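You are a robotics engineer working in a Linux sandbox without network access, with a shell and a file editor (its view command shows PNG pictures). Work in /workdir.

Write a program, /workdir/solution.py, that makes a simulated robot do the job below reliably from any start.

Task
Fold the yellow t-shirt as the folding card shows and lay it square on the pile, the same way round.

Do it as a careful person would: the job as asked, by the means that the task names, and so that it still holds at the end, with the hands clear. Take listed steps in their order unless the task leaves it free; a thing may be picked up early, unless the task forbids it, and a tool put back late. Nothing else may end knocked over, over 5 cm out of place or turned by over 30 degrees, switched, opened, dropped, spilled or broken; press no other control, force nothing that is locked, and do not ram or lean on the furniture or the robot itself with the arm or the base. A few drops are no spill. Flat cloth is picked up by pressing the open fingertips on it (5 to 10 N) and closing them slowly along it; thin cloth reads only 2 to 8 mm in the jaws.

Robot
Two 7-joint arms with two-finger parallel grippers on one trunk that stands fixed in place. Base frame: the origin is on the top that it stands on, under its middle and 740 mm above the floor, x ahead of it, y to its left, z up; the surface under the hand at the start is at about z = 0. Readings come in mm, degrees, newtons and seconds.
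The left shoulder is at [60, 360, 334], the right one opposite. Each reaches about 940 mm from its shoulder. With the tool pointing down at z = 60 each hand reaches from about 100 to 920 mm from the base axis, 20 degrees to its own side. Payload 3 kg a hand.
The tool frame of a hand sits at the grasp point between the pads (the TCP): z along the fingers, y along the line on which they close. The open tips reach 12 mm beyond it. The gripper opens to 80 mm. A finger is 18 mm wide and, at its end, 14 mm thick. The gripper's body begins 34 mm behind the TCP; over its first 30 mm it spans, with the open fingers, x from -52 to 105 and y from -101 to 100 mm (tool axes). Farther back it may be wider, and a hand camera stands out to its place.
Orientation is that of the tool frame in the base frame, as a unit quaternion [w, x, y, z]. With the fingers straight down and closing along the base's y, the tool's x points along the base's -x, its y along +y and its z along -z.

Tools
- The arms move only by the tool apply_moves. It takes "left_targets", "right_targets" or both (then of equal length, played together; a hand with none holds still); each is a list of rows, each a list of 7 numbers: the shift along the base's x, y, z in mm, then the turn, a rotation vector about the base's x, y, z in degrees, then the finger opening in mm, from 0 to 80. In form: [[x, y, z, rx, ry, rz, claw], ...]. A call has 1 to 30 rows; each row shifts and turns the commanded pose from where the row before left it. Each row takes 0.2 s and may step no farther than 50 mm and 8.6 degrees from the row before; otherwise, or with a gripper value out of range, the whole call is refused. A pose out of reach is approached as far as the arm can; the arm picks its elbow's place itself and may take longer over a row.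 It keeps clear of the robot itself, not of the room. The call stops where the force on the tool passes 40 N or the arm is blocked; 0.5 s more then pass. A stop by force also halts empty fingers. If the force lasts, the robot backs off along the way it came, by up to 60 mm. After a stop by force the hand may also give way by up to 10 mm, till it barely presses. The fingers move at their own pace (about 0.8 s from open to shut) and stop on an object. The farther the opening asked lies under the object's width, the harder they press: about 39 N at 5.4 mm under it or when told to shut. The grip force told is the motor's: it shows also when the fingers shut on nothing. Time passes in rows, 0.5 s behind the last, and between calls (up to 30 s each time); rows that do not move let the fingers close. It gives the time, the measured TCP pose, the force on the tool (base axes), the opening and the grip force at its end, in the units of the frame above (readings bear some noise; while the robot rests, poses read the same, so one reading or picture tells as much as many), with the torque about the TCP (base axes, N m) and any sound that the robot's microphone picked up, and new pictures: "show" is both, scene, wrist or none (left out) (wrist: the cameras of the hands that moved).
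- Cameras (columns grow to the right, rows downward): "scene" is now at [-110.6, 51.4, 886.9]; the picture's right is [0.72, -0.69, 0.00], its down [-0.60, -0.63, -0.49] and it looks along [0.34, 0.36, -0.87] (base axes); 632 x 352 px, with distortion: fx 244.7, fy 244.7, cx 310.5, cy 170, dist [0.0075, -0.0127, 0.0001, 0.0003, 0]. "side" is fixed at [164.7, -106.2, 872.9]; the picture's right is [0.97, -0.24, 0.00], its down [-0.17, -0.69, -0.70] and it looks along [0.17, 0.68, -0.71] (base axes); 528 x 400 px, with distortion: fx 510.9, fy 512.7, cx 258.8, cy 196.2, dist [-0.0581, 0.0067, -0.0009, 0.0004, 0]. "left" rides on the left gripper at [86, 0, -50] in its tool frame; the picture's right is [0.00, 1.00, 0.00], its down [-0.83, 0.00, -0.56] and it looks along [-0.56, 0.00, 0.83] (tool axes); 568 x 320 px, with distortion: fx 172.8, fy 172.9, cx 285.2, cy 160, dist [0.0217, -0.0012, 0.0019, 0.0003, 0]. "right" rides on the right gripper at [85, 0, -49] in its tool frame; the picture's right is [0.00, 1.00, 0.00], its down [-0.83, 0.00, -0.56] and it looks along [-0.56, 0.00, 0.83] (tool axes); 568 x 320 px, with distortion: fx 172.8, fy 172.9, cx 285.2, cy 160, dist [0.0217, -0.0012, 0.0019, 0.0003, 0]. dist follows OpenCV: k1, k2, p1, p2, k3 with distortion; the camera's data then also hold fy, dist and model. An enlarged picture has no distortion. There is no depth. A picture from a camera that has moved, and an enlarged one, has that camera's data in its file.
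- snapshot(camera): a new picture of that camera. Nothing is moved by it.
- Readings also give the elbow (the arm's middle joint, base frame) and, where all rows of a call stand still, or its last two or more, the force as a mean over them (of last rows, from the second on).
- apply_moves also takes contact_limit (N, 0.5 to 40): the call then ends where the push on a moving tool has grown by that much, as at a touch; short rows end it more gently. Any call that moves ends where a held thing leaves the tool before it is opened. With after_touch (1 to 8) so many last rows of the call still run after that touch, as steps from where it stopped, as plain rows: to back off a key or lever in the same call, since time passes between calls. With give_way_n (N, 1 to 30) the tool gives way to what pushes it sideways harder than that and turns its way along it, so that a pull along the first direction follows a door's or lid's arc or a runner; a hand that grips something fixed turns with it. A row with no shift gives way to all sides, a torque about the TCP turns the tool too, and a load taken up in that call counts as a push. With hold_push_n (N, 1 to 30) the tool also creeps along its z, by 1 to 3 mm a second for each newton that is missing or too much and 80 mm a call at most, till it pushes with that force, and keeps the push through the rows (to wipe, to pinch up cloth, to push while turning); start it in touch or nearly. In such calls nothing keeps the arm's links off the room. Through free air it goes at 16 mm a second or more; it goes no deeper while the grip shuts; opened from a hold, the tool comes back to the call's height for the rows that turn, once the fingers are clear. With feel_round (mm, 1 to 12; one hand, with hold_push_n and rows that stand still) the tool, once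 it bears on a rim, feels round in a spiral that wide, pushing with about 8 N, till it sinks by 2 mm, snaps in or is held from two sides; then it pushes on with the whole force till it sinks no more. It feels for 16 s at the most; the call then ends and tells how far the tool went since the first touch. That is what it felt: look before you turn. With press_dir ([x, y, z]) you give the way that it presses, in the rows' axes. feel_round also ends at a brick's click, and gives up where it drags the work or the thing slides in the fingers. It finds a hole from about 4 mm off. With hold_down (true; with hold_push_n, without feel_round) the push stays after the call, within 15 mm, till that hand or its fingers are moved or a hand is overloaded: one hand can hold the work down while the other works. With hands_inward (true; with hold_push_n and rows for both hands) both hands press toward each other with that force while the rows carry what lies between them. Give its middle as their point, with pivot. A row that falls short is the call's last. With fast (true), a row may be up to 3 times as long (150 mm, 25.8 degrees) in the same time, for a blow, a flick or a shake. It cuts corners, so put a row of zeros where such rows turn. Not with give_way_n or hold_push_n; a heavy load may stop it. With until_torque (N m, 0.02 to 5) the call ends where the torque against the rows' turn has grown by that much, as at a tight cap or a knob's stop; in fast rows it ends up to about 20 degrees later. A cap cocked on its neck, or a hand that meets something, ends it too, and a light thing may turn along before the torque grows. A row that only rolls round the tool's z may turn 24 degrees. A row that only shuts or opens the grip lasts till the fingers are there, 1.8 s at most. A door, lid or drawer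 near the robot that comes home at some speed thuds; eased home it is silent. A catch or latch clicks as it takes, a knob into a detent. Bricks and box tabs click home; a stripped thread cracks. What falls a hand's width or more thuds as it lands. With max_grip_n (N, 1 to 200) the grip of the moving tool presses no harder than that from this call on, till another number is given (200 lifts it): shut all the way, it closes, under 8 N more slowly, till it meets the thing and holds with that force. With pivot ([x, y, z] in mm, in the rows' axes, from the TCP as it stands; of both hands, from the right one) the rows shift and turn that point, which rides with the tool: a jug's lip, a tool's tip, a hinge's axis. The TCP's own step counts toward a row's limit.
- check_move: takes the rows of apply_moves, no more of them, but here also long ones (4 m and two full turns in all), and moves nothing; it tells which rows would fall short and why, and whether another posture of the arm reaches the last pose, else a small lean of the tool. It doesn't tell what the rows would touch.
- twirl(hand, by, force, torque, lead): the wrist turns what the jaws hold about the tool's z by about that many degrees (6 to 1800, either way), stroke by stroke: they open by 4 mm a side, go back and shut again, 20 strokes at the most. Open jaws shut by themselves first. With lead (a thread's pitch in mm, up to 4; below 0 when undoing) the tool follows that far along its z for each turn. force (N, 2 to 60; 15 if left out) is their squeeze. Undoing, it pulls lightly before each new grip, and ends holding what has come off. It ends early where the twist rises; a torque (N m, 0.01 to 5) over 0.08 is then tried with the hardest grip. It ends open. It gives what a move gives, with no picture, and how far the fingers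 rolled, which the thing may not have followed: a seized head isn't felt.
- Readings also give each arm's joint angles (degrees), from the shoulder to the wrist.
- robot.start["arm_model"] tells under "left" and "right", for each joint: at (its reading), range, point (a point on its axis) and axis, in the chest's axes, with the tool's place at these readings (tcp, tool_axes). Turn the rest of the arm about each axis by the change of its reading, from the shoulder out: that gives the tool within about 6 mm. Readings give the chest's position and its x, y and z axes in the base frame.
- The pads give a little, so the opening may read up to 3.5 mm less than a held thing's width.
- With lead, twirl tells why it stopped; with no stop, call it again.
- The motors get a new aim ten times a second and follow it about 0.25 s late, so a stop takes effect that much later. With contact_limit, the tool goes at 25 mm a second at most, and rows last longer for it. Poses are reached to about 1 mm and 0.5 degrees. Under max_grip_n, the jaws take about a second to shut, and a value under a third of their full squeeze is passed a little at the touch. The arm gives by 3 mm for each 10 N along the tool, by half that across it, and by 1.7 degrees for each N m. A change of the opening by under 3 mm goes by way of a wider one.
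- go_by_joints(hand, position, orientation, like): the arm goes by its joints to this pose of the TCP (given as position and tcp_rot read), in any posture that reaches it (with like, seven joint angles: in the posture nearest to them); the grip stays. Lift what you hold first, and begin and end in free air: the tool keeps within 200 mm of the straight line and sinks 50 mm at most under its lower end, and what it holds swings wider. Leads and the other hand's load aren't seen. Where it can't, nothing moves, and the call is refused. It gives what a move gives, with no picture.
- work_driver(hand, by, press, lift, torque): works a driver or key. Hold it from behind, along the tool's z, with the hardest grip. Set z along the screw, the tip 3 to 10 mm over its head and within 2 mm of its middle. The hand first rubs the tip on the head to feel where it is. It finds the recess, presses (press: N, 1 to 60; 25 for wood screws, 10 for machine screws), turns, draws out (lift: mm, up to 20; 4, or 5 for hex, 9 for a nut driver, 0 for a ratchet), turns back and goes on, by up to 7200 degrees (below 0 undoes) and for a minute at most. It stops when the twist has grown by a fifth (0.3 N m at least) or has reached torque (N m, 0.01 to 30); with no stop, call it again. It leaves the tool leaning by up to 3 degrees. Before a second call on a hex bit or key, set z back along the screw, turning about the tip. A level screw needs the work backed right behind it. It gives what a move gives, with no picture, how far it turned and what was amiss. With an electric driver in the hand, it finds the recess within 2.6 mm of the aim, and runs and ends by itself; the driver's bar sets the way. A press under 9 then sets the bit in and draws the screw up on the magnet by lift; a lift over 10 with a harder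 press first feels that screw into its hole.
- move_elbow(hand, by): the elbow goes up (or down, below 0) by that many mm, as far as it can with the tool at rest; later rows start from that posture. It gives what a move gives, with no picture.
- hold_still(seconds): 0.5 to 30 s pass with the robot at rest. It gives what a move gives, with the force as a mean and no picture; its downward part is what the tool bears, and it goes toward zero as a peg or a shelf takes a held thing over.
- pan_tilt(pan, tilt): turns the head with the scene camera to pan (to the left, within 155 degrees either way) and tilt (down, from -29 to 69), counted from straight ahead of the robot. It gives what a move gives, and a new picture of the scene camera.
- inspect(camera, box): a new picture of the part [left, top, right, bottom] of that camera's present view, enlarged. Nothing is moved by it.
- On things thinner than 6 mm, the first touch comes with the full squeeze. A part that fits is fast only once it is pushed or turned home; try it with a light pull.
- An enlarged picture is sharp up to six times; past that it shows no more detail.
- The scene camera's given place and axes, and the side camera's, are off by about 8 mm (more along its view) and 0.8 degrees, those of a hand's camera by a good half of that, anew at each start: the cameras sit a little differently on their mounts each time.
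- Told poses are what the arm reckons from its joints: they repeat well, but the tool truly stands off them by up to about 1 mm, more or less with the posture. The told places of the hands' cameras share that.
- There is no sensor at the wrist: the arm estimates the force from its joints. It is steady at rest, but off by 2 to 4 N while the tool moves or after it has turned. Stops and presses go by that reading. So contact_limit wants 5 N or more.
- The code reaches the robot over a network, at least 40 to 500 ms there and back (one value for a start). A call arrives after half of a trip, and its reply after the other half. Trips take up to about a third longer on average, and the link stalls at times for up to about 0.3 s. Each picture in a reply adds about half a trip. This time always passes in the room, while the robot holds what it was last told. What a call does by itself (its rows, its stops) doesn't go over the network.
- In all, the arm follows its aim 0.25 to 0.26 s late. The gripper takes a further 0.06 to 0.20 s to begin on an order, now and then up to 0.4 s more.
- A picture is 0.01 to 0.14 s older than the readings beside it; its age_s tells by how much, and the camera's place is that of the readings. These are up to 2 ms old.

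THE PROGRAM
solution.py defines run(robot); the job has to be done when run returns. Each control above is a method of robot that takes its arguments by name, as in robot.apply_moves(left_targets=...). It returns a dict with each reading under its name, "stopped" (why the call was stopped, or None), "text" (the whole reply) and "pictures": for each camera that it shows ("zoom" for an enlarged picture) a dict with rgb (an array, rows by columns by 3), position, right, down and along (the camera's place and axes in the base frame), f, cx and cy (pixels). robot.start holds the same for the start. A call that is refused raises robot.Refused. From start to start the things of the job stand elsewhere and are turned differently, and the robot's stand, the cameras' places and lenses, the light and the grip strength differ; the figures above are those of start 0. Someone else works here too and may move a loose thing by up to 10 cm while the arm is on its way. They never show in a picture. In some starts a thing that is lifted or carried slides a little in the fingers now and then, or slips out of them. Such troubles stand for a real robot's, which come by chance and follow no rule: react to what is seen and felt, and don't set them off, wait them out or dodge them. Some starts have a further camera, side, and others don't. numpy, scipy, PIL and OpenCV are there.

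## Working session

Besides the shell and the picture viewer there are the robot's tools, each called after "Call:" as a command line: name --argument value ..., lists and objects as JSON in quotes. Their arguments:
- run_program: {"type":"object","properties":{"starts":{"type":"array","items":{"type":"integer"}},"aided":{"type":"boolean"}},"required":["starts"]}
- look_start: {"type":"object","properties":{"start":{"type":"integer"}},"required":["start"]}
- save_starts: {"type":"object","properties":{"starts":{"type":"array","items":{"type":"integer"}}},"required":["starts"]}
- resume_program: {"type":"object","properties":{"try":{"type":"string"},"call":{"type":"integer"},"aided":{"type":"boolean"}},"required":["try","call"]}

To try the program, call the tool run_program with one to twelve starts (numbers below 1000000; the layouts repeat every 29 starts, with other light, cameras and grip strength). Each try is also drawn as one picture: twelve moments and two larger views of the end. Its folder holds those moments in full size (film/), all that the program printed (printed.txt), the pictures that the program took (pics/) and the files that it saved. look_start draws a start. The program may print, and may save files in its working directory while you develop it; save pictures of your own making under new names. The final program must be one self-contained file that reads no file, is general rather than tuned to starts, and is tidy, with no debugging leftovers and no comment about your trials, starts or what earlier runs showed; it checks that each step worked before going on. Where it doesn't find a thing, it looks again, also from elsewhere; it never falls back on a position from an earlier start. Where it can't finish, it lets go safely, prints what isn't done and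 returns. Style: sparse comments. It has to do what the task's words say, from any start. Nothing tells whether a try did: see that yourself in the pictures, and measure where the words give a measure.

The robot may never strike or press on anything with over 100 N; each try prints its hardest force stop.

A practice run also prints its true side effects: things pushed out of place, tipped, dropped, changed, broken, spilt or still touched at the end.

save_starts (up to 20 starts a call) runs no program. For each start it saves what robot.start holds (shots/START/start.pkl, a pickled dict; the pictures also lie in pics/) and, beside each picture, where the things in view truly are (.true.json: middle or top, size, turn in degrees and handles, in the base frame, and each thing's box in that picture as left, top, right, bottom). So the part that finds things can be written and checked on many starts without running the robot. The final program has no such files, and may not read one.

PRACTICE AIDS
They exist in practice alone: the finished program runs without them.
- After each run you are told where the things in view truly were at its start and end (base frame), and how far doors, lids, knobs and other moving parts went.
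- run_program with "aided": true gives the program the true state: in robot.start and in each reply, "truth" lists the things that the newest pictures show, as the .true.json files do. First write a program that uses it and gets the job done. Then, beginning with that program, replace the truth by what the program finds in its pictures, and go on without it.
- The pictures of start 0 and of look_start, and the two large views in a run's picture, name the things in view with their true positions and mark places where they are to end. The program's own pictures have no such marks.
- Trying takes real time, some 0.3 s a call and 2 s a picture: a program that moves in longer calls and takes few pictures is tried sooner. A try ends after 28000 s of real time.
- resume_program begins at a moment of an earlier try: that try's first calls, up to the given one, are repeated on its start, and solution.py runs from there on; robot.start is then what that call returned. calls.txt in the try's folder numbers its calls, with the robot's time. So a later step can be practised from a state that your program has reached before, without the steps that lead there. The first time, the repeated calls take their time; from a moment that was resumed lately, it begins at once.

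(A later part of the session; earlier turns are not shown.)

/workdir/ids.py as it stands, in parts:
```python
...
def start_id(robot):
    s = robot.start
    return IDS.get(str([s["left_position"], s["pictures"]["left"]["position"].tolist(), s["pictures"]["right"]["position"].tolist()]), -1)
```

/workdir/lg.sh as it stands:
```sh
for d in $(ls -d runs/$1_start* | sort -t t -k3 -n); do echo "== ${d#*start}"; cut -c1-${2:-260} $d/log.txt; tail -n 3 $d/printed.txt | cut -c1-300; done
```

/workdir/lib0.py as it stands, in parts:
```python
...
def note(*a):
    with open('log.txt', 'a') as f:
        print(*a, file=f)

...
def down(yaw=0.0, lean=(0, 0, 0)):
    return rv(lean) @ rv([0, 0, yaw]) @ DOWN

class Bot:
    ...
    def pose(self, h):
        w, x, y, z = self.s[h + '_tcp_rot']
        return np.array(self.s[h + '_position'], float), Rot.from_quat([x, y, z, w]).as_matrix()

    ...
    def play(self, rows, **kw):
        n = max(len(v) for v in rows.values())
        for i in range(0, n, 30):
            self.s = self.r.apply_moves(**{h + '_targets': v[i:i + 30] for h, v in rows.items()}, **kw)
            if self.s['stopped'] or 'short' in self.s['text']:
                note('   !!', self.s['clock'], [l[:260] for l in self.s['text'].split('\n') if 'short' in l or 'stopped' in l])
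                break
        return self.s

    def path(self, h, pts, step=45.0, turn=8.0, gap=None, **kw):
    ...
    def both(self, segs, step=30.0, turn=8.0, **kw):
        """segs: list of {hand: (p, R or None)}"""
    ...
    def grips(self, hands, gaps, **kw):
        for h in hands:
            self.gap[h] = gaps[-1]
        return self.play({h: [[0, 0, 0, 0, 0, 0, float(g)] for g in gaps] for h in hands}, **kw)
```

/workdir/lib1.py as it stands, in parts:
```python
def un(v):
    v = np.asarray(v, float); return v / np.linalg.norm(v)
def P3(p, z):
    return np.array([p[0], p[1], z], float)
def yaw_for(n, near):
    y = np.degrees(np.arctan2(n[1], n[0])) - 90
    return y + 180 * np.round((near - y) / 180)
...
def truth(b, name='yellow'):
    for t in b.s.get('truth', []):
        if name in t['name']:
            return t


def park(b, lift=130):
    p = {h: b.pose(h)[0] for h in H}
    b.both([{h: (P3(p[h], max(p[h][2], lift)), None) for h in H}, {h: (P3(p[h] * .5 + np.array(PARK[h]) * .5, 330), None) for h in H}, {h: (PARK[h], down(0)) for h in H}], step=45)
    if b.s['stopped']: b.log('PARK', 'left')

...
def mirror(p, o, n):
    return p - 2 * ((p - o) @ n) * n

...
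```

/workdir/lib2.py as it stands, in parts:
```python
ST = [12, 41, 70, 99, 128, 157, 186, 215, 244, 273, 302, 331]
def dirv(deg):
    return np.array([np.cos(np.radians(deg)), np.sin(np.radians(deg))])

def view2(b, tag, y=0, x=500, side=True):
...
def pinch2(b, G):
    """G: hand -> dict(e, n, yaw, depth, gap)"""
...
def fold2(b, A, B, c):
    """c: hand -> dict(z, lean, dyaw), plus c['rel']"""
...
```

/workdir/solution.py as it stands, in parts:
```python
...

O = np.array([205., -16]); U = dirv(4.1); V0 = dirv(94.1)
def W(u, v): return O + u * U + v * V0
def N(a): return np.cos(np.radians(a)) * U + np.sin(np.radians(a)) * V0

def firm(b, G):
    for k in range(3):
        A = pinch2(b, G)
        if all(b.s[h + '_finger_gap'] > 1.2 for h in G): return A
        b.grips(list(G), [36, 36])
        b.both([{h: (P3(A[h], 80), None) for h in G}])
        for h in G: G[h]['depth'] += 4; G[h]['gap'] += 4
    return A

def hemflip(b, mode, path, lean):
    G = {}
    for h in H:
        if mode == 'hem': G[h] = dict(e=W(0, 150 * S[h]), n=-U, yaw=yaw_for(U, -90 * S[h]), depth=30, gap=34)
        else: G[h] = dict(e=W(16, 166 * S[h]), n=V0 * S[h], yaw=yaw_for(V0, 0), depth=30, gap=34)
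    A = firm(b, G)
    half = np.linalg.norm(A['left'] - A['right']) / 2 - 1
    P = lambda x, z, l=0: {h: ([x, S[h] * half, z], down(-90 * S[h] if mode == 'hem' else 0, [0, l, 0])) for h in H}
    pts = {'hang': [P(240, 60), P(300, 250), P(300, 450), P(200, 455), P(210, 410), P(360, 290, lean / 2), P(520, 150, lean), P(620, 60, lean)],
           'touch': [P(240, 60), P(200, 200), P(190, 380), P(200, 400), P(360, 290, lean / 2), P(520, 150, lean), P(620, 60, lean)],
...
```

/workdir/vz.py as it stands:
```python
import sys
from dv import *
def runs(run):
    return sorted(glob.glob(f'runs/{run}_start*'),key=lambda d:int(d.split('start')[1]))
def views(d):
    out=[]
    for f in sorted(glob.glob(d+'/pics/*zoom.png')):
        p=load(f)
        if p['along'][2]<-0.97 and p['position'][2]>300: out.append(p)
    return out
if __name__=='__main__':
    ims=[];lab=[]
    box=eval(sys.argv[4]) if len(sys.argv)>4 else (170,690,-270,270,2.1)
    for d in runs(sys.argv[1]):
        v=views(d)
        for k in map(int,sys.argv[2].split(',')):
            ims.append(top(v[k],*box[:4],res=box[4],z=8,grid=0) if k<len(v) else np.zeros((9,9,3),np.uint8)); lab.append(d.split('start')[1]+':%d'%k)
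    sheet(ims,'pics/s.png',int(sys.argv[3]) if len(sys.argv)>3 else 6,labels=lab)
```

Call:
run_program --starts '[12,41,70,99,128,157,186,215,244,273,302,331]' --aided true

```text
start 12: the program ran to its end; ended at 29 s after 11 calls; force stops 0; side effects: none; picture: runs/014_start12/film.png
truly, at the start (base frame, mm): yellow t-shirt middle [436.0, 0.0, 2.0], its own corners (two of the hem, then the upper outer ends) [[193.0, 150.0, 2.0], [217.0, -182.0, 2.0], [568.0, -243.0, 3.0], [533.0, 260.0, 3.0]], the middle of its top edge [639.0, 15.0, 2.0], 100% lying open; folding card middle [642.0, 457.0, 107.0], turned -88.0 degrees; leaflet middle [689.0, -500.0, 133.0], turned -90.0 degrees; small wire guard middle [350.0, -410.0, 77.0], turned -90.0 degrees; folded red t-shirt middle [342.0, 416.0, 31.0], turned -102.0 degrees; black thumb nut middle [436.0, -496.0, 70.0], turned -90.0 degrees; spinner nut middle [350.0, -410.0, 61.0], turned -90.0 degrees; folded blue t-shirt middle [351.0, 415.0, 10.0], turned -105.0 degrees; cracked propeller middle [350.0, -410.0, 40.0], turned -70.0 degrees; exhaust fan middle [350.0, -410.0, 37.0], turned -90.0 degrees; black thumb nut middle [264.0, -324.0, 70.0], turned -90.0 degrees
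truly, at the end (base frame, mm): yellow t-shirt middle [413.0, 16.0, 4.0], its own corners (two of the hem, then the upper outer ends) [[653.0, 164.0, 11.0], [633.0, -161.0, 10.0], [263.0, -139.0, 18.0], [289.0, 218.0, 1.0]], the middle of its top edge [212.0, 26.0, 2.0], 96% lying open; small wire guard middle [350.0, -410.0, 77.0], turned -90.0 degrees; spinner nut middle [350.0, -410.0, 61.0], turned -90.0 degrees; black thumb nut middle [264.0, -324.0, 70.0], turned -90.0 degrees; black thumb nut middle [436.0, -496.0, 70.0], turned -90.0 degrees; cracked propeller middle [350.0, -410.0, 40.0], turned -70.0 degrees; folded red t-shirt middle [342.0, 416.0, 31.0], turned -102.0 degrees; exhaust fan middle [350.0, -410.0, 37.0], turned -90.0 degrees; folded blue t-shirt middle [351.0, 415.0, 10.0], turned -105.0 degrees; folding card middle [642.0, 457.0, 107.0], turned -88.0 degrees; leaflet middle [689.0, -500.0, 133.0], turned -90.0 degrees

start 41: the program ran to its end; ended at 29 s after 11 calls; force stops 0; side effects: none; picture: runs/014_start41/film.png
truly, at the start (base frame, mm): yellow t-shirt middle [436.0, 0.0, 2.0], its own corners (two of the hem, then the upper outer ends) [[193.0, 150.0, 2.0], [217.0, -182.0, 2.0], [568.0, -243.0, 3.0], [533.0, 260.0, 3.0]], the middle of its top edge [639.0, 15.0, 2.0], 100% lying open; leaflet middle [689.0, -500.0, 133.0], turned -90.0 degrees; folding card middle [642.0, 457.0, 107.0], turned -88.0 degrees; black thumb nut middle [436.0, -496.0, 70.0], turned -90.0 degrees; small wire guard middle [350.0, -410.0, 77.0], turned -90.0 degrees; folded red t-shirt middle [342.0, 416.0, 31.0], turned -102.0 degrees; cracked propeller middle [350.0, -410.0, 40.0], turned -70.0 degrees; exhaust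 fan middle [350.0, -410.0, 37.0], turned -90.0 degrees; folded blue t-shirt middle [351.0, 415.0, 10.0], turned -105.0 degrees; black thumb nut middle [264.0, -324.0, 70.0], turned -90.0 degrees
truly, at the end (base frame, mm): yellow t-shirt middle [420.0, 0.0, 4.0], its own corners (two of the hem, then the upper outer ends) [[610.0, 165.0, 13.0], [614.0, -159.0, 19.0], [286.0, -180.0, 22.0], [280.0, 177.0, 15.0]], the middle of its top edge [240.0, -3.0, 3.0], 89% lying open; small wire guard middle [350.0, -410.0, 77.0], turned -90.0 degrees; spinner nut middle [350.0, -410.0, 61.0], turned -90.0 degrees; black thumb nut middle [264.0, -324.0, 70.0], turned -90.0 degrees; black thumb nut middle [436.0, -496.0, 70.0], turned -90.0 degrees; cracked propeller middle [350.0, -410.0, 40.0], turned -70.0 degrees; folded red t-shirt middle [342.0, 416.0, 31.0], turned -102.0 degrees; exhaust fan middle [350.0, -410.0, 37.0], turned -90.0 degrees; folded blue t-shirt middle [351.0, 415.0, 10.0], turned -105.0 degrees; folding card middle [642.0, 457.0, 107.0], turned -88.0 degrees; leaflet middle [689.0, -500.0, 133.0], turned -90.0 degrees

start 70: the program ran to its end; ended at 23 s after 11 calls; force stops 0; side effects: none; picture: runs/014_start70/film.png
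truly, at the start (base frame, mm): yellow t-shirt middle [436.0, 1.0, 2.0], its own corners (two of the hem, then the upper outer ends) [[193.0, 150.0, 2.0], [217.0, -182.0, 2.0], [568.0, -243.0, 3.0], [533.0, 260.0, 3.0]], the middle of its top edge [639.0, 15.0, 2.0], 100% lying open; folding card middle [642.0, 457.0, 107.0], turned -88.0 degrees; small wire guard middle [350.0, -410.0, 77.0], turned -90.0 degrees; leaflet middle [689.0, -500.0, 133.0], turned -90.0 degrees; black thumb nut middle [436.0, -496.0, 70.0], turned -90.0 degrees; cracked propeller middle [350.0, -410.0, 40.0], turned -70.0 degrees; exhaust fan middle [350.0, -410.0, 37.0], turned -90.0 degrees; black thumb nut middle [264.0, -324.0, 70.0], turned -90.0 degrees; folded red t-shirt middle [341.0, 416.0, 31.0], turned -102.0 degrees; folded blue t-shirt middle [351.0, 415.0, 10.0], turned -105.0 degrees
truly, at the end (base frame, mm): yellow t-shirt middle [437.0, -1.0, 2.0], its own corners (two of the hem, then the upper outer ends) [[208.0, 135.0, 2.0], [230.0, -172.0, 2.0], [568.0, -243.0, 2.0], [529.0, 260.0, 2.0]], the middle of its top edge [637.0, 15.0, 2.0], 100% lying open; small wire guard middle [350.0, -410.0, 77.0], turned -90.0 degrees; black thumb nut middle [264.0, -324.0, 70.0], turned -90.0 degrees; black thumb nut middle [436.0, -496.0, 70.0], turned -90.0 degrees; cracked propeller middle [350.0, -410.0, 40.0], turned -70.0 degrees; folded red t-shirt middle [341.0, 416.0, 31.0], turned -102.0 degrees; exhaust fan middle [350.0, -410.0, 37.0], turned -90.0 degrees; folded blue t-shirt middle [351.0, 415.0, 10.0], turned -105.0 degrees; folding card middle [642.0, 457.0, 107.0], turned -88.0 degrees; leaflet middle [689.0, -500.0, 133.0], turned -90.0 degrees

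start 99: the program ran to its end; ended at 49 s after 21 calls; force stops 0; side effects: none; picture: runs/014_start99/film.png
truly, at the start (base frame, mm): yellow t-shirt middle [436.0, 0.0, 2.0], its own corners (two of the hem, then the upper outer ends) [[193.0, 150.0, 2.0], [217.0, -182.0, 2.0], [568.0, -243.0, 3.0], [533.0, 260.0, 3.0]], the middle of its top edge [639.0, 15.0, 2.0], 100% lying open; folding card middle [642.0, 457.0, 107.0], turned -88.0 degrees; leaflet middle [689.0, -500.0, 133.0], turned -90.0 degrees; small wire guard middle [350.0, -410.0, 77.0], turned -90.0 degrees; black thumb nut middle [436.0, -496.0, 70.0], turned -90.0 degrees; cracked propeller middle [350.0, -410.0, 40.0], turned -70.0 degrees; exhaust fan middle [350.0, -410.0, 37.0], turned -90.0 degrees; black thumb nut middle [264.0, -324.0, 70.0], turned -90.0 degrees; folded red t-shirt middle [342.0, 416.0, 31.0], turned -102.0 degrees; folded blue t-shirt middle [351.0, 415.0, 10.0], turned -105.0 degrees
truly, at the end (base frame, mm): yellow t-shirt middle [440.0, -2.0, 7.0], its own corners (two of the hem, then the upper outer ends) [[597.0, 151.0, 11.0], [599.0, -148.0, 30.0], [328.0, -218.0, 26.0], [304.0, 174.0, 15.0]], the middle of its top edge [250.0, -5.0, 8.0], 82% lying open; small wire guard middle [350.0, -410.0, 77.0], turned -90.0 degrees; spinner nut middle [350.0, -410.0, 61.0], turned -90.0 degrees; black thumb nut middle [264.0, -324.0, 70.0], turned -90.0 degrees; black thumb nut middle [436.0, -496.0, 70.0], turned -90.0 degrees; cracked propeller middle [350.0, -410.0, 40.0], turned -70.0 degrees; folded red t-shirt middle [342.0, 416.0, 31.0], turned -102.0 degrees; exhaust fan middle [350.0, -410.0, 37.0], turned -90.0 degrees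; folded blue t-shirt middle [351.0, 415.0, 10.0], turned -105.0 degrees; folding card middle [642.0, 457.0, 107.0], turned -88.0 degrees; leaflet middle [689.0, -500.0, 133.0], turned -90.0 degrees

start 128: the program ran to its end; ended at 32 s after 12 calls; force stops 0; side effects: pressed on wallx+ with the arm or base; picture: runs/014_start128/film.png
truly, at the start (base frame, mm): yellow t-shirt middle [436.0, 0.0, 2.0], its own corners (two of the hem, then the upper outer ends) [[193.0, 150.0, 2.0], [217.0, -182.0, 2.0], [568.0, -243.0, 3.0], [533.0, 260.0, 3.0]], the middle of its top edge [639.0, 15.0, 2.0], 100% lying open; leaflet middle [689.0, -500.0, 133.0], turned -90.0 degrees; folding card middle [642.0, 457.0, 107.0], turned -88.0 degrees; black thumb nut middle [436.0, -496.0, 70.0], turned -90.0 degrees; small wire guard middle [350.0, -410.0, 77.0], turned -90.0 degrees; spinner nut middle [350.0, -410.0, 61.0], turned -90.0 degrees; cracked propeller middle [350.0, -410.0, 40.0], turned -70.0 degrees; exhaust fan middle [350.0, -410.0, 37.0], turned -90.0 degrees; folded red t-shirt middle [342.0, 416.0, 31.0], turned -102.0 degrees; folded blue t-shirt middle [351.0, 415.0, 10.0], turned -105.0 degrees; black thumb nut middle [264.0, -324.0, 70.0], turned -90.0 degrees
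truly, at the end (base frame, mm): yellow t-shirt middle [414.0, -12.0, 3.0], its own corners (two of the hem, then the upper outer ends) [[185.0, -169.0, 13.0], [183.0, 151.0, 2.0], [520.0, 191.0, 1.0], [525.0, -250.0, 12.0]], the middle of its top edge [614.0, -11.0, 2.0], 100% lying open; small wire guard middle [350.0, -410.0, 77.0], turned -90.0 degrees; spinner nut middle [350.0, -410.0, 61.0], turned -90.0 degrees; black thumb nut middle [264.0, -324.0, 70.0], turned -90.0 degrees; black thumb nut middle [436.0, -496.0, 70.0], turned -90.0 degrees; cracked propeller middle [350.0, -410.0, 40.0], turned -70.0 degrees; exhaust fan middle [350.0, -410.0, 37.0], turned -90.0 degrees; leaflet middle [689.0, -500.0, 133.0], turned -90.0 degrees; folded red t-shirt middle [342.0, 416.0, 31.0], turned -102.0 degrees; folded blue t-shirt middle [351.0, 415.0, 10.0], turned -105.0 degrees

start 157: the program ran to its end; ended at 29 s after 12 calls; force stops 0; side effects: pressed on wallx+ with the arm or base; picture: runs/014_start157/film.png
truly, at the start (base frame, mm): yellow t-shirt middle [436.0, 0.0, 2.0], its own corners (two of the hem, then the upper outer ends) [[193.0, 150.0, 2.0], [217.0, -182.0, 2.0], [568.0, -243.0, 3.0], [533.0, 260.0, 3.0]], the middle of its top edge [639.0, 15.0, 2.0], 100% lying open; leaflet middle [689.0, -500.0, 133.0], turned -90.0 degrees; folding card middle [642.0, 457.0, 107.0], turned -88.0 degrees; folded red t-shirt middle [342.0, 416.0, 31.0], turned -102.0 degrees; folded blue t-shirt middle [351.0, 415.0, 10.0], turned -105.0 degrees; small wire guard middle [350.0, -410.0, 77.0], turned -90.0 degrees; cracked propeller middle [350.0, -410.0, 40.0], turned -70.0 degrees; exhaust fan middle [350.0,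 -410.0, 37.0], turned -90.0 degrees; black thumb nut middle [264.0, -324.0, 70.0], turned -90.0 degrees
truly, at the end (base frame, mm): yellow t-shirt middle [384.0, -39.0, 5.0], its own corners (two of the hem, then the upper outer ends) [[192.0, -149.0, 12.0], [145.0, 32.0, 2.0], [424.0, 212.0, 1.0], [530.0, -252.0, 12.0]], the middle of its top edge [575.0, 1.0, 2.0], 92% lying open; small wire guard middle [350.0, -410.0, 77.0], turned -90.0 degrees; spinner nut middle [350.0, -410.0, 61.0], turned -90.0 degrees; black thumb nut middle [264.0, -324.0, 70.0], turned -90.0 degrees; black thumb nut middle [436.0, -496.0, 70.0], turned -90.0 degrees; cracked propeller middle [350.0, -410.0, 40.0], turned -70.0 degrees; exhaust fan middle [350.0, -410.0, 37.0], turned -90.0 degrees; leaflet middle [689.0, -500.0, 133.0], turned -90.0 degrees; folded red t-shirt middle [342.0, 416.0, 31.0], turned -102.0 degrees; folded blue t-shirt middle [351.0, 415.0, 10.0], turned -105.0 degrees

start 186: the program ran to its end; ended at 32 s after 12 calls; force stops 0; side effects: none; picture: runs/014_start186/film.png
truly, at the start (base frame, mm): yellow t-shirt middle [436.0, 0.0, 2.0], its own corners (two of the hem, then the upper outer ends) [[193.0, 150.0, 2.0], [217.0, -182.0, 2.0], [568.0, -243.0, 3.0], [533.0, 260.0, 3.0]], the middle of its top edge [639.0, 15.0, 2.0], 100% lying open; folding card middle [642.0, 457.0, 107.0], turned -88.0 degrees; small wire guard middle [350.0, -410.0, 77.0], turned -90.0 degrees; black thumb nut middle [264.0, -324.0, 70.0], turned -90.0 degrees; cracked propeller middle [350.0, -410.0, 40.0], turned -70.0 degrees; black thumb nut middle [436.0, -496.0, 70.0], turned -90.0 degrees; exhaust fan middle [350.0, -410.0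, 37.0], turned -90.0 degrees; folded red t-shirt middle [342.0, 416.0, 31.0], turned -102.0 degrees; folded blue t-shirt middle [351.0, 415.0, 10.0], turned -105.0 degrees; leaflet middle [689.0, -500.0, 133.0], turned -90.0 degrees
truly, at the end (base frame, mm): yellow t-shirt middle [401.0, 16.0, 5.0], its own corners (two of the hem, then the upper outer ends) [[182.0, -61.0, 13.0], [158.0, 116.0, 2.0], [479.0, 213.0, 1.0], [529.0, 18.0, 14.0]], the middle of its top edge [600.0, 14.0, 2.0], 78% lying open; small wire guard middle [350.0, -410.0, 77.0], turned -90.0 degrees; spinner nut middle [350.0, -410.0, 61.0], turned -90.0 degrees; black thumb nut middle [264.0, -324.0, 70.0], turned -90.0 degrees; black thumb nut middle [436.0, -496.0, 70.0], turned -90.0 degrees; cracked propeller middle [350.0, -410.0, 40.0], turned -70.0 degrees; exhaust fan middle [350.0, -410.0, 37.0], turned -90.0 degrees; folded red t-shirt middle [342.0, 416.0, 31.0], turned -102.0 degrees; folded blue t-shirt middle [351.0, 415.0, 10.0], turned -105.0 degrees; folding card middle [642.0, 457.0, 107.0], turned -88.0 degrees; leaflet middle [689.0, -500.0, 133.0], turned -90.0 degrees

start 215: the program ran to its end; ended at 37 s after 16 calls; force stops 0; side effects: none; picture: runs/014_start215/film.png
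truly, at the start (base frame, mm): yellow t-shirt middle [436.0, 1.0, 2.0], its own corners (two of the hem, then the upper outer ends) [[193.0, 150.0, 2.0], [217.0, -182.0, 2.0], [568.0, -243.0, 3.0], [533.0, 260.0, 3.0]], the middle of its top edge [639.0, 15.0, 2.0], 100% lying open; folding card middle [642.0, 457.0, 107.0], turned -88.0 degrees; small wire guard middle [350.0, -410.0, 77.0], turned -90.0 degrees; black thumb nut middle [436.0, -496.0, 70.0], turned -90.0 degrees; leaflet middle [689.0, -500.0, 133.0], turned -90.0 degrees; cracked propeller middle [350.0, -410.0, 40.0], turned -70.0 degrees; exhaust fan middle [350.0, -410.0, 37.0], turned -90.0 degrees; black thumb nut middle [264.0, -324.0, 70.0], turned -90.0 degrees; folded red t-shirt middle [341.0, 416.0, 31.0], turned -102.0 degrees; folded blue t-shirt middle [351.0, 415.0, 10.0], turned -105.0 degrees
truly, at the end (base frame, mm): yellow t-shirt middle [485.0, 154.0, 15.0], its own corners (two of the hem, then the upper outer ends) [[570.0, 235.0, 1.0], [442.0, 152.0, 2.0], [663.0, 172.0, 8.0], [299.0, 221.0, 1.0]], the middle of its top edge [415.0, 216.0, 11.0], 41% lying open; black thumb nut middle [264.0, -324.0, 70.0], turned -90.0 degrees; small wire guard middle [350.0, -410.0, 77.0], turned -90.0 degrees; spinner nut middle [350.0, -410.0, 61.0], turned -90.0 degrees; cracked propeller middle [350.0, -410.0, 40.0], turned -70.0 degrees; exhaust fan middle [350.0, -410.0, 37.0], turned -90.0 degrees; folded red t-shirt middle [341.0, 416.0, 31.0], turned -102.0 degrees; folded blue t-shirt middle [351.0, 415.0, 10.0], turned -105.0 degrees; folding card middle [642.0, 457.0, 107.0], turned -88.0 degrees

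start 244: the program ran to its end; ended at 29 s after 11 calls; force stops 0; side effects: none; picture: runs/014_start244/film.png
truly, at the start (base frame, mm): yellow t-shirt middle [436.0, 0.0, 2.0], its own corners (two of the hem, then the upper outer ends) [[193.0, 150.0, 2.0], [217.0, -182.0, 2.0], [568.0, -243.0, 3.0], [533.0, 260.0, 3.0]], the middle of its top edge [639.0, 15.0, 2.0], 100% lying open; folding card middle [642.0, 457.0, 107.0], turned -88.0 degrees; small wire guard middle [350.0, -410.0, 77.0], turned -90.0 degrees; spinner nut middle [350.0, -410.0, 61.0], turned -90.0 degrees; black thumb nut middle [264.0, -324.0, 70.0], turned -90.0 degrees; folded red t-shirt middle [342.0, 416.0, 31.0], turned -102.0 degrees; cracked propeller middle [350.0, -410.0, 40.0], turned -70.0 degrees; exhaust fan middle [350.0, -410.0, 37.0], turned -90.0 degrees; black thumb nut middle [436.0, -496.0, 70.0], turned -90.0 degrees; folded blue t-shirt middle [351.0, 415.0, 10.0], turned -105.0 degrees; leaflet middle [689.0, -500.0, 133.0], turned -90.0 degrees
truly, at the end (base frame, mm): yellow t-shirt middle [420.0, 3.0, 5.0], its own corners (two of the hem, then the upper outer ends) [[641.0, 168.0, 2.0], [640.0, -156.0, 2.0], [328.0, -222.0, 5.0], [302.0, 239.0, 12.0]], the middle of its top edge [237.0, -5.0, 2.0], 95% lying open; black thumb nut middle [264.0, -324.0, 70.0], turned -90.0 degrees; small wire guard middle [350.0, -410.0, 77.0], turned -90.0 degrees; spinner nut middle [350.0, -410.0, 61.0], turned -90.0 degrees; cracked propeller middle [350.0, -410.0, 40.0], turned -70.0 degrees; exhaust fan middle [350.0, -410.0, 37.0], turned -90.0 degrees; folded red t-shirt middle [342.0, 416.0, 31.0], turned -102.0 degrees; folded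 blue t-shirt middle [351.0, 415.0, 10.0], turned -105.0 degrees; folding card middle [642.0, 457.0, 107.0], turned -88.0 degrees

start 273: the program ran to its end; ended at 30 s after 11 calls; force stops 0; side effects: none; picture: runs/014_start273/film.png
truly, at the start (base frame, mm): yellow t-shirt middle [436.0, 0.0, 2.0], its own corners (two of the hem, then the upper outer ends) [[193.0, 150.0, 2.0], [217.0, -182.0, 2.0], [568.0, -243.0, 3.0], [533.0, 260.0, 3.0]], the middle of its top edge [639.0, 15.0, 2.0], 100% lying open; small wire guard middle [350.0, -410.0, 77.0], turned -90.0 degrees; folding card middle [642.0, 457.0, 107.0], turned -88.0 degrees; black thumb nut middle [436.0, -496.0, 70.0], turned -90.0 degrees; leaflet middle [689.0, -500.0, 133.0], turned -90.0 degrees; cracked propeller middle [350.0, -410.0, 40.0], turned -70.0 degrees; exhaust fan middle [350.0, -410.0, 37.0], turned -90.0 degrees; black thumb nut middle [264.0, -324.0, 70.0], turned -90.0 degrees; folded red t-shirt middle [342.0, 416.0, 31.0], turned -102.0 degrees; folded blue t-shirt middle [351.0, 415.0, 10.0], turned -105.0 degrees
truly, at the end (base frame, mm): yellow t-shirt middle [408.0, 0.0, 3.0], its own corners (two of the hem, then the upper outer ends) [[628.0, 161.0, 9.0], [639.0, -156.0, 2.0], [296.0, -246.0, 8.0], [295.0, 243.0, 9.0]], the middle of its top edge [213.0, -2.0, 2.0], 100% lying open; black thumb nut middle [264.0, -324.0, 70.0], turned -90.0 degrees; small wire guard middle [350.0, -410.0, 77.0], turned -90.0 degrees; spinner nut middle [350.0, -410.0, 61.0], turned -90.0 degrees; cracked propeller middle [350.0, -410.0, 40.0], turned -70.0 degrees; exhaust fan middle [350.0, -410.0, 37.0], turned -90.0 degrees; folded red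 t-shirt middle [342.0, 416.0, 31.0], turned -102.0 degrees; folded blue t-shirt middle [351.0, 415.0, 10.0], turned -105.0 degrees; folding card middle [642.0, 457.0, 107.0], turned -88.0 degrees

start 302: the program ran to its end; ended at 28 s after 11 calls; force stops 0; side effects: none; picture: runs/014_start302/film.png
truly, at the start (base frame, mm): yellow t-shirt middle [436.0, 0.0, 2.0], its own corners (two of the hem, then the upper outer ends) [[193.0, 150.0, 2.0], [217.0, -182.0, 2.0], [568.0, -243.0, 3.0], [533.0, 260.0, 3.0]], the middle of its top edge [639.0, 15.0, 2.0], 100% lying open; leaflet middle [689.0, -500.0, 133.0], turned -90.0 degrees; black thumb nut middle [436.0, -496.0, 70.0], turned -90.0 degrees; small wire guard middle [350.0, -410.0, 77.0], turned -90.0 degrees; folding card middle [642.0, 457.0, 107.0], turned -88.0 degrees; cracked propeller middle [350.0, -410.0, 40.0], turned -70.0 degrees; exhaust fan middle [350.0, -410.0, 37.0], turned -90.0 degrees; black thumb nut middle [264.0, -324.0, 70.0], turned -90.0 degrees; folded red t-shirt middle [342.0, 416.0, 31.0], turned -102.0 degrees; folded blue t-shirt middle [351.0, 415.0, 10.0], turned -105.0 degrees; scrap tray middle [472.0, -650.0, 13.0], turned -90.0 degrees
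truly, at the end (base frame, mm): yellow t-shirt middle [417.0, 5.0, 4.0], its own corners (two of the hem, then the upper outer ends) [[639.0, 168.0, 2.0], [638.0, -157.0, 8.0], [294.0, -236.0, 10.0], [299.0, 245.0, 12.0]], the middle of its top edge [346.0, 7.0, 7.0], 88% lying open; black thumb nut middle [264.0, -324.0, 70.0], turned -90.0 degrees; small wire guard middle [350.0, -410.0, 77.0], turned -90.0 degrees; cracked propeller middle [350.0, -410.0, 40.0], turned -70.0 degrees; exhaust fan middle [350.0, -410.0, 37.0], turned -90.0 degrees; folded red t-shirt middle [342.0, 416.0, 31.0], turned -102.0 degrees; folded blue t-shirt middle [351.0, 415.0, 10.0], turned -105.0 degrees; black thumb nut middle [436.0, -496.0, 70.0], turned -90.0 degrees; folding card middle [642.0, 457.0, 107.0], turned -88.0 degrees

start 331: the program ran to its end; ended at 30 s after 11 calls; force stops 0; side effects: none; picture: runs/014_start331/film.png
truly, at the start (base frame, mm): yellow t-shirt middle [436.0, 0.0, 2.0], its own corners (two of the hem, then the upper outer ends) [[193.0, 150.0, 2.0], [217.0, -182.0, 2.0], [568.0, -243.0, 3.0], [533.0, 260.0, 3.0]], the middle of its top edge [639.0, 15.0, 2.0], 100% lying open; leaflet middle [689.0, -500.0, 133.0], turned -90.0 degrees; folding card middle [642.0, 457.0, 107.0], turned -88.0 degrees; black thumb nut middle [436.0, -496.0, 70.0], turned -90.0 degrees; small wire guard middle [350.0, -410.0, 77.0], turned -90.0 degrees; cracked propeller middle [350.0, -410.0, 40.0], turned -70.0 degrees; exhaust fan middle [350.0, -410.0, 37.0], turned -90.0 degrees; folded red t-shirt middle [342.0, 416.0, 31.0], turned -102.0 degrees; folded blue t-shirt middle [351.0, 415.0, 10.0], turned -105.0 degrees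; black thumb nut middle [264.0, -324.0, 70.0], turned -90.0 degrees
truly, at the end (base frame, mm): yellow t-shirt middle [416.0, -4.0, 5.0], its own corners (two of the hem, then the upper outer ends) [[633.0, 161.0, 2.0], [630.0, -161.0, 2.0], [296.0, -242.0, 9.0], [326.0, 175.0, 1.0]], the middle of its top edge [229.0, -1.0, 2.0], 96% lying open; black thumb nut middle [264.0, -324.0, 70.0], turned -90.0 degrees; small wire guard middle [350.0, -410.0, 77.0], turned -90.0 degrees; spinner nut middle [350.0, -410.0, 61.0], turned -90.0 degrees; cracked propeller middle [350.0, -410.0, 40.0], turned -70.0 degrees; exhaust fan middle [350.0, -410.0, 37.0], turned -90.0 degrees; folded red t-shirt middle [342.0, 416.0, 31.0], turned -102.0 degrees; folded blue t-shirt middle [351.0, 415.0, 10.0], turned -105.0 degrees; folding card middle [642.0, 457.0, 107.0], turned -88.0 degrees
```

```bash
cd /workdir; sh lg.sh 014 330 | grep -v own_c; python3 vz.py 014 0 4 "(130,690,-290,290,1.5)"
```

```text
== 12
hemflip ('hem', 'hang', 20)
  shut [(3.5, 43.6, 14.2), (1.8, 44.1, 15.4)] None
== 41
hemflip ('hem', 'touch', 20)
  shut [(3.5, 30.7, 14.5), (4.2, 10.2, 14.3)] None
== 70
hemflip ('side', 'peel', 20)
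  shut [(4.7, 9.1, 14.6), (3.8, 29.3, 14.6)] None
   !! 8.6 ['stopped in row 1 (left hand): the arm was blocked (arm near the other arm); the commanded pose is now the measured one']
   !! 11.3 ['right hand out of reach, approached as far as the arm can: row 2 (row 2: the arm would meet the other arm; short by 13.0 mm and 1.0 degrees)', 'stopped in row 3 (left hand): the arm was blocked (arm near the other arm); the commanded pose is now the measured one']
== 99
hemflip ('side', 'hang', 20)
  shut [(0.0, 0.1, 15.0), (4.9, 10.0, 14.6)] None
   !! 11.6 ['stopped in row 1 (left hand): the arm was blocked (arm near the other arm); the commanded pose is now the measured one']
   !! 17.3 ['stopped in row 5 (left hand): the arm was blocked (forearm on the other arm); the commanded pose is now the measured one']
  shut [(0.0, 24.8, 15.8), (1.7, 31.9, 15.2)] stopped in row 5 (left hand): the arm was blocked (forearm on the other arm); the commanded pose is now the measured one
   !! 25.4 ['stopped in row 4 (right hand): the arm was blocked (forearm on the other arm); the commanded pose is now the measured one']
  shut [(2.3, 32.0, 16.2), (2.3, 32.0, 14.9)] stopped in row 4 (right hand): the arm was blocked (forearm on the other arm); the commanded pose is now the measured one
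== 128
sideflip (0, 0)
  shut [(4.6, 9.7, 14.7), (3.4, 30.2, 14.9)] None
   !! 26.4 ['stopped in row 14 (left hand): the arm was blocked (forearm on something outside); the commanded pose is now the measured one']
PARK: t=26.4 wall=153 p=[297.6, 160.6, 334.3] F=[-1.1, -0.5, 1.9] gap=60.4 g=0.0 stop=stopped in row 14 (left hand): the arm was blocked (forearm on something outside); the com
   !! 32.2 ['stopped in row 7 (left hand): the arm was blocked (forearm on something outside); the commanded pose is now the measured one']
== 157
sideflip (1, 0)
  shut [(4.1, 21.2, 14.8), (3.6, 21.1, 14.0)] None
   !! 24.5 ['stopped in row 14 (left hand): the arm was blocked (forearm on something outside); the commanded pose is now the measured one']
PARK: t=24.5 wall=134 p=[297.8, 161.3, 334.0] F=[0.5, -3.0, -0.7] gap=60.0 g=0.2 stop=stopped in row 14 (left hand): the arm was blocked (forearm on something outside); the com
   !! 29.4 ['stopped in row 7 (left hand): the arm was blocked (forearm on something outside); the commanded pose is now the measured one']
== 186
sideflip (0.5, 1)
  shut [(4.8, 12.6, 15.7), (2.9, 41.4, 14.2)] None
== 215
topflip (175, 120, 4)
  shut [(3.7, 34.3, 14.6), (0.0, 25.1, 15.8)] None
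  shut [(2.8, 5.6, 14.5), (2.1, 0.1, 14.9)] None
   !! 30.2 ["left hand out of reach, approached as far as the arm can: row 2 (row 2: the arm would meet the robot's body; short by 17.0 mm and 0.0 degrees)", "right hand out of reach, approached as far as the arm can: row 2 (row 2: the arm would meet the robot's body; short by 15.0 mm and 0.0 degrees)"]
== 244
topflip (175, 120, 120)
  shut [(4.4, 10.4, 14.5), (2.9, 5.3, 14.3)] None
   !! 21.4 ["left hand out of reach, approached as far as the arm can: row 2 (row 2: the arm would meet the robot's body; short by 18.0 mm and 0.0 degrees)", "right hand out of reach, approached as far as the arm can: row 2 (row 2: the arm would meet the robot's body; short by 22.0 mm and 0.0 degrees)"]
== 273
topflip (175, 60, 120)
  shut [(3.6, 29.7, 15.3), (4.7, 9.8, 14.3)] None
   !! 22.3 ["left hand out of reach, approached as far as the arm can: row 2 (row 2: the arm would meet the robot's body; short by 20.0 mm and 0.0 degrees)", "right hand out of reach, approached as far as the arm can: row 2 (row 2: the arm would meet the robot's body; short by 21.0 mm and 0.0 degrees)"]
== 302
topflip (200, 130, 160)
  shut [(4.2, 4.8, 14.3), (4.4, 5.0, 15.0)] None
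   !! 24.7 ["left hand out of reach, approached as far as the arm can: row 2 (row 2: the arm would meet the robot's body; short by 12.0 mm and 0.0 degrees)", "right hand out of reach, approached as far as the arm can: row 2 (row 2: the arm would meet the robot's body; short by 13.0 mm and 0.0 degrees)"]
   !! 26.2 ["left hand out of reach, approached as far as the arm can: row 1 (row 1: the arm would meet the robot's body; short by 23.0 mm and 8.0 degrees)"]
   !! 27.8 ["left hand out of reach, approached as far as the arm can: row 1 (row 1: the arm would meet the robot's body; short by 23.0 mm and 8.0 degrees)"]
== 331
topflip (155, 120, 30)
  shut [(3.4, 4.5, 14.7), (4.1, 20.9, 14.7)] None
   !! 22.6 ["left hand out of reach, approached as far as the arm can: row 2 (row 2: the arm would meet the robot's body; short by 5.0 mm and 0.0 degrees)", "right hand out of reach, approached as far as the arm can: row 2 (row 2: the arm would meet the robot's body; short by 4.0 mm and 0.0 degrees)"]
```

View /workdir/pics/s.png

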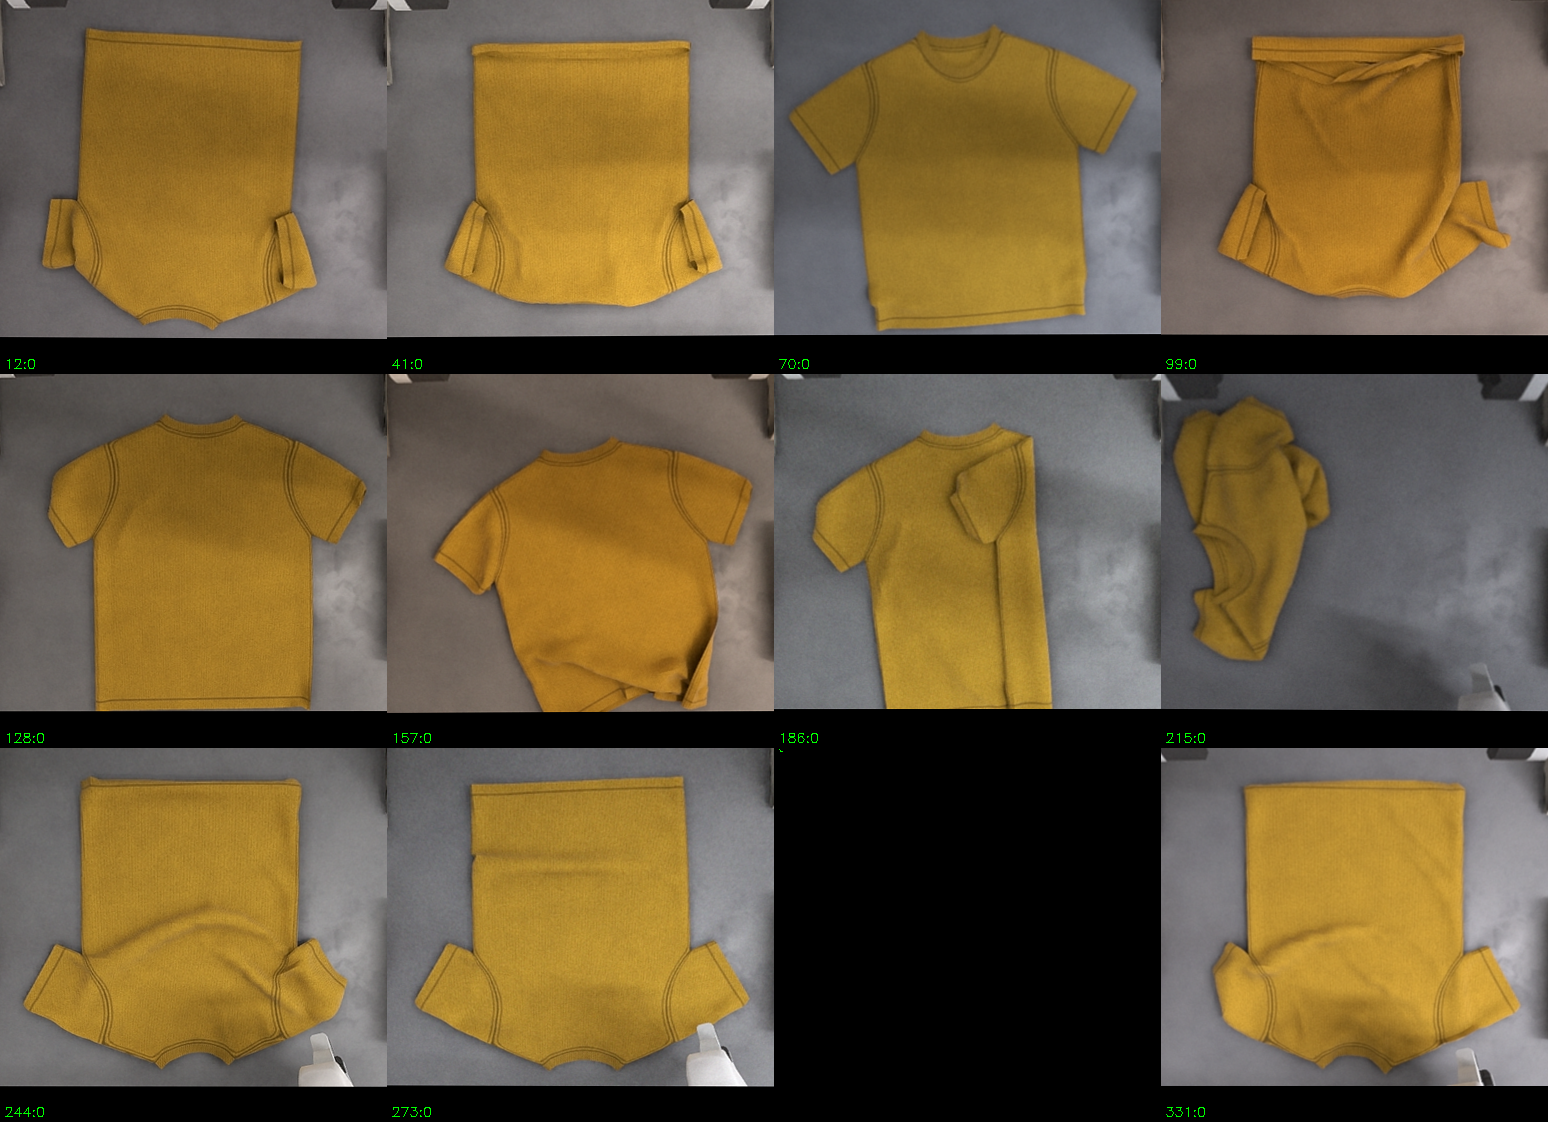

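```bash
cd /workdir; python3 - <<'E'
s=open('lib0.py').read()
s=s.replace("""if 'short' in l or 'stopped' in l])""","""if 'short' in l or 'stopped' in l], self.s['left_elbow'], self.s['right_elbow'])""")
open('lib0.py','w').write(s)
s=open('lib2.py').read()
s+='''
O = np.array([205., -16]); U = dirv(4.1); V0 = dirv(94.1)
def W(u, v): return O + u * U + v * V0
def N(a): return np.cos(np.radians(a)) * U + np.sin(np.radians(a)) * V0

def firm(b, G):
    for k in range(3):
        A = pinch2(b, G)
        if all(b.s[h + '_finger_gap'] > 1.2 for h in G): return A
        b.grips(list(G), [40, 40])
        b.both([{h: (P3(A[h], 80), None) for h in G}])
        for h in G: G[h]['depth'] += 4; G[h]['gap'] += 4
    return A

def peek(b, tag, h='left'):
    p = b.pose(h)[0]
    b.path(h, [(P3(p, max(p[2], 150)), None), ([500, 0 if h == 'left' else -30, 400], down(0, [0, 25, 0]))], gap=80)
    r = b.r.inspect(camera=h, box=[170, 25, 400, 225])
    b.s['truth'] = r.get('truth'); t = truth(b)
    if t: note(tag, b.s['clock'], {k: t[k] for k in ('own_corners', 'neck', 'top_z')})
    return t
'''
open('lib2.py','w').write(s)
E
cat > e9.py <<'E'

def run(robot):
    global O, U, V0
    b = Bot(robot)
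    i = ST.index(start_id(robot))
    park(b)
    c = dict(sl=['cuff', 'tip'][i % 2], z=[50, 65, 40][i % 3], lean=[35, 50, 30][i % 3], hem=['side', 'diag'][i // 2 % 2], two=i // 4 % 3, hl=[0, 20, 35][i % 3])
    note(c)
    for side in H:
        V = V0 * S[side]; s = S[side]
        e, a, depth = {'tip': (W(346, 252 * s), 90, 36), 'cuff': (W(326, 241 * s), 118.6, 28)}[c['sl']]
        dyaw = 2 * (90 - a) * s
        G = {side: dict(e=e, n=N(a * s), yaw=yaw_for(N(a * s), -dyaw / 2), depth=depth, gap=depth + 4)}
        A = firm(b, G)
        B = {h: mirror(A[h], O + 94 * V, V) for h in A}
        fold2(b, A, B, {side: dict(z=c['z'], lean=c['lean'], dyaw=dyaw), 'rel': 'plain', 'k': .7})
        t = peek(b, side + ' sleeve', side)
        k = np.array(t['own_corners'][0 if side == 'left' else 1][:2])
        a = 90 if c['hem'] == 'side' else 130
        n = N(a * s); dyaw = 2 * (90 - a) * s * .6
        G = {side: dict(e=k + (U * 12 if a == 90 else 0), n=n, yaw=yaw_for(n, -dyaw / 2), depth=30 if a == 90 else 36, gap=34 if a == 90 else 40)}
        A = firm(b, G)
        goal = mirror(W(0, 166 * s) + A[side] - k, O + 94 * V, V)
        fold2(b, A, {side: goal}, {side: dict(z=36, lean=25, dyaw=dyaw), 'rel': 'plain', 'k': .6})
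        t = peek(b, side + ' hem', side)
        park(b)
    oc = np.array(t['own_corners'])[:, :2]; neck = np.array(t['neck'][:2])
    O = (oc[0] + oc[1]) / 2; U = un(neck - O); V0 = np.array([-U[1], U[0]])
    if c['two'] < 2:
        G = {h: dict(e=W(0, S[h] * 74), n=-U, yaw=yaw_for(U, -90 * S[h]), depth=32 + 8 * c['two'], gap=38 + 8 * c['two']) for h in H}
    else:
        G = {'left': dict(e=W(0, 0), n=-U, yaw=yaw_for(U, -90), depth=36, gap=42)}
    A = firm(b, G)
    L = (neck - O) @ U
    cc = {h: dict(z=36 + c['hl'] * .6, lean=c['hl'], dyaw=0) for h in A}; cc['rel'] = 'plain'
    fold2(b, A, {h: mirror(A[h], O + U * L / 2, U) for h in A}, cc)
    view2(b, 'hem folded')
E
cat lib0.py ids.py lib1.py lib2.py e9.py > solution.py; python3 -c "import solution"
```

```text
(no output)
```

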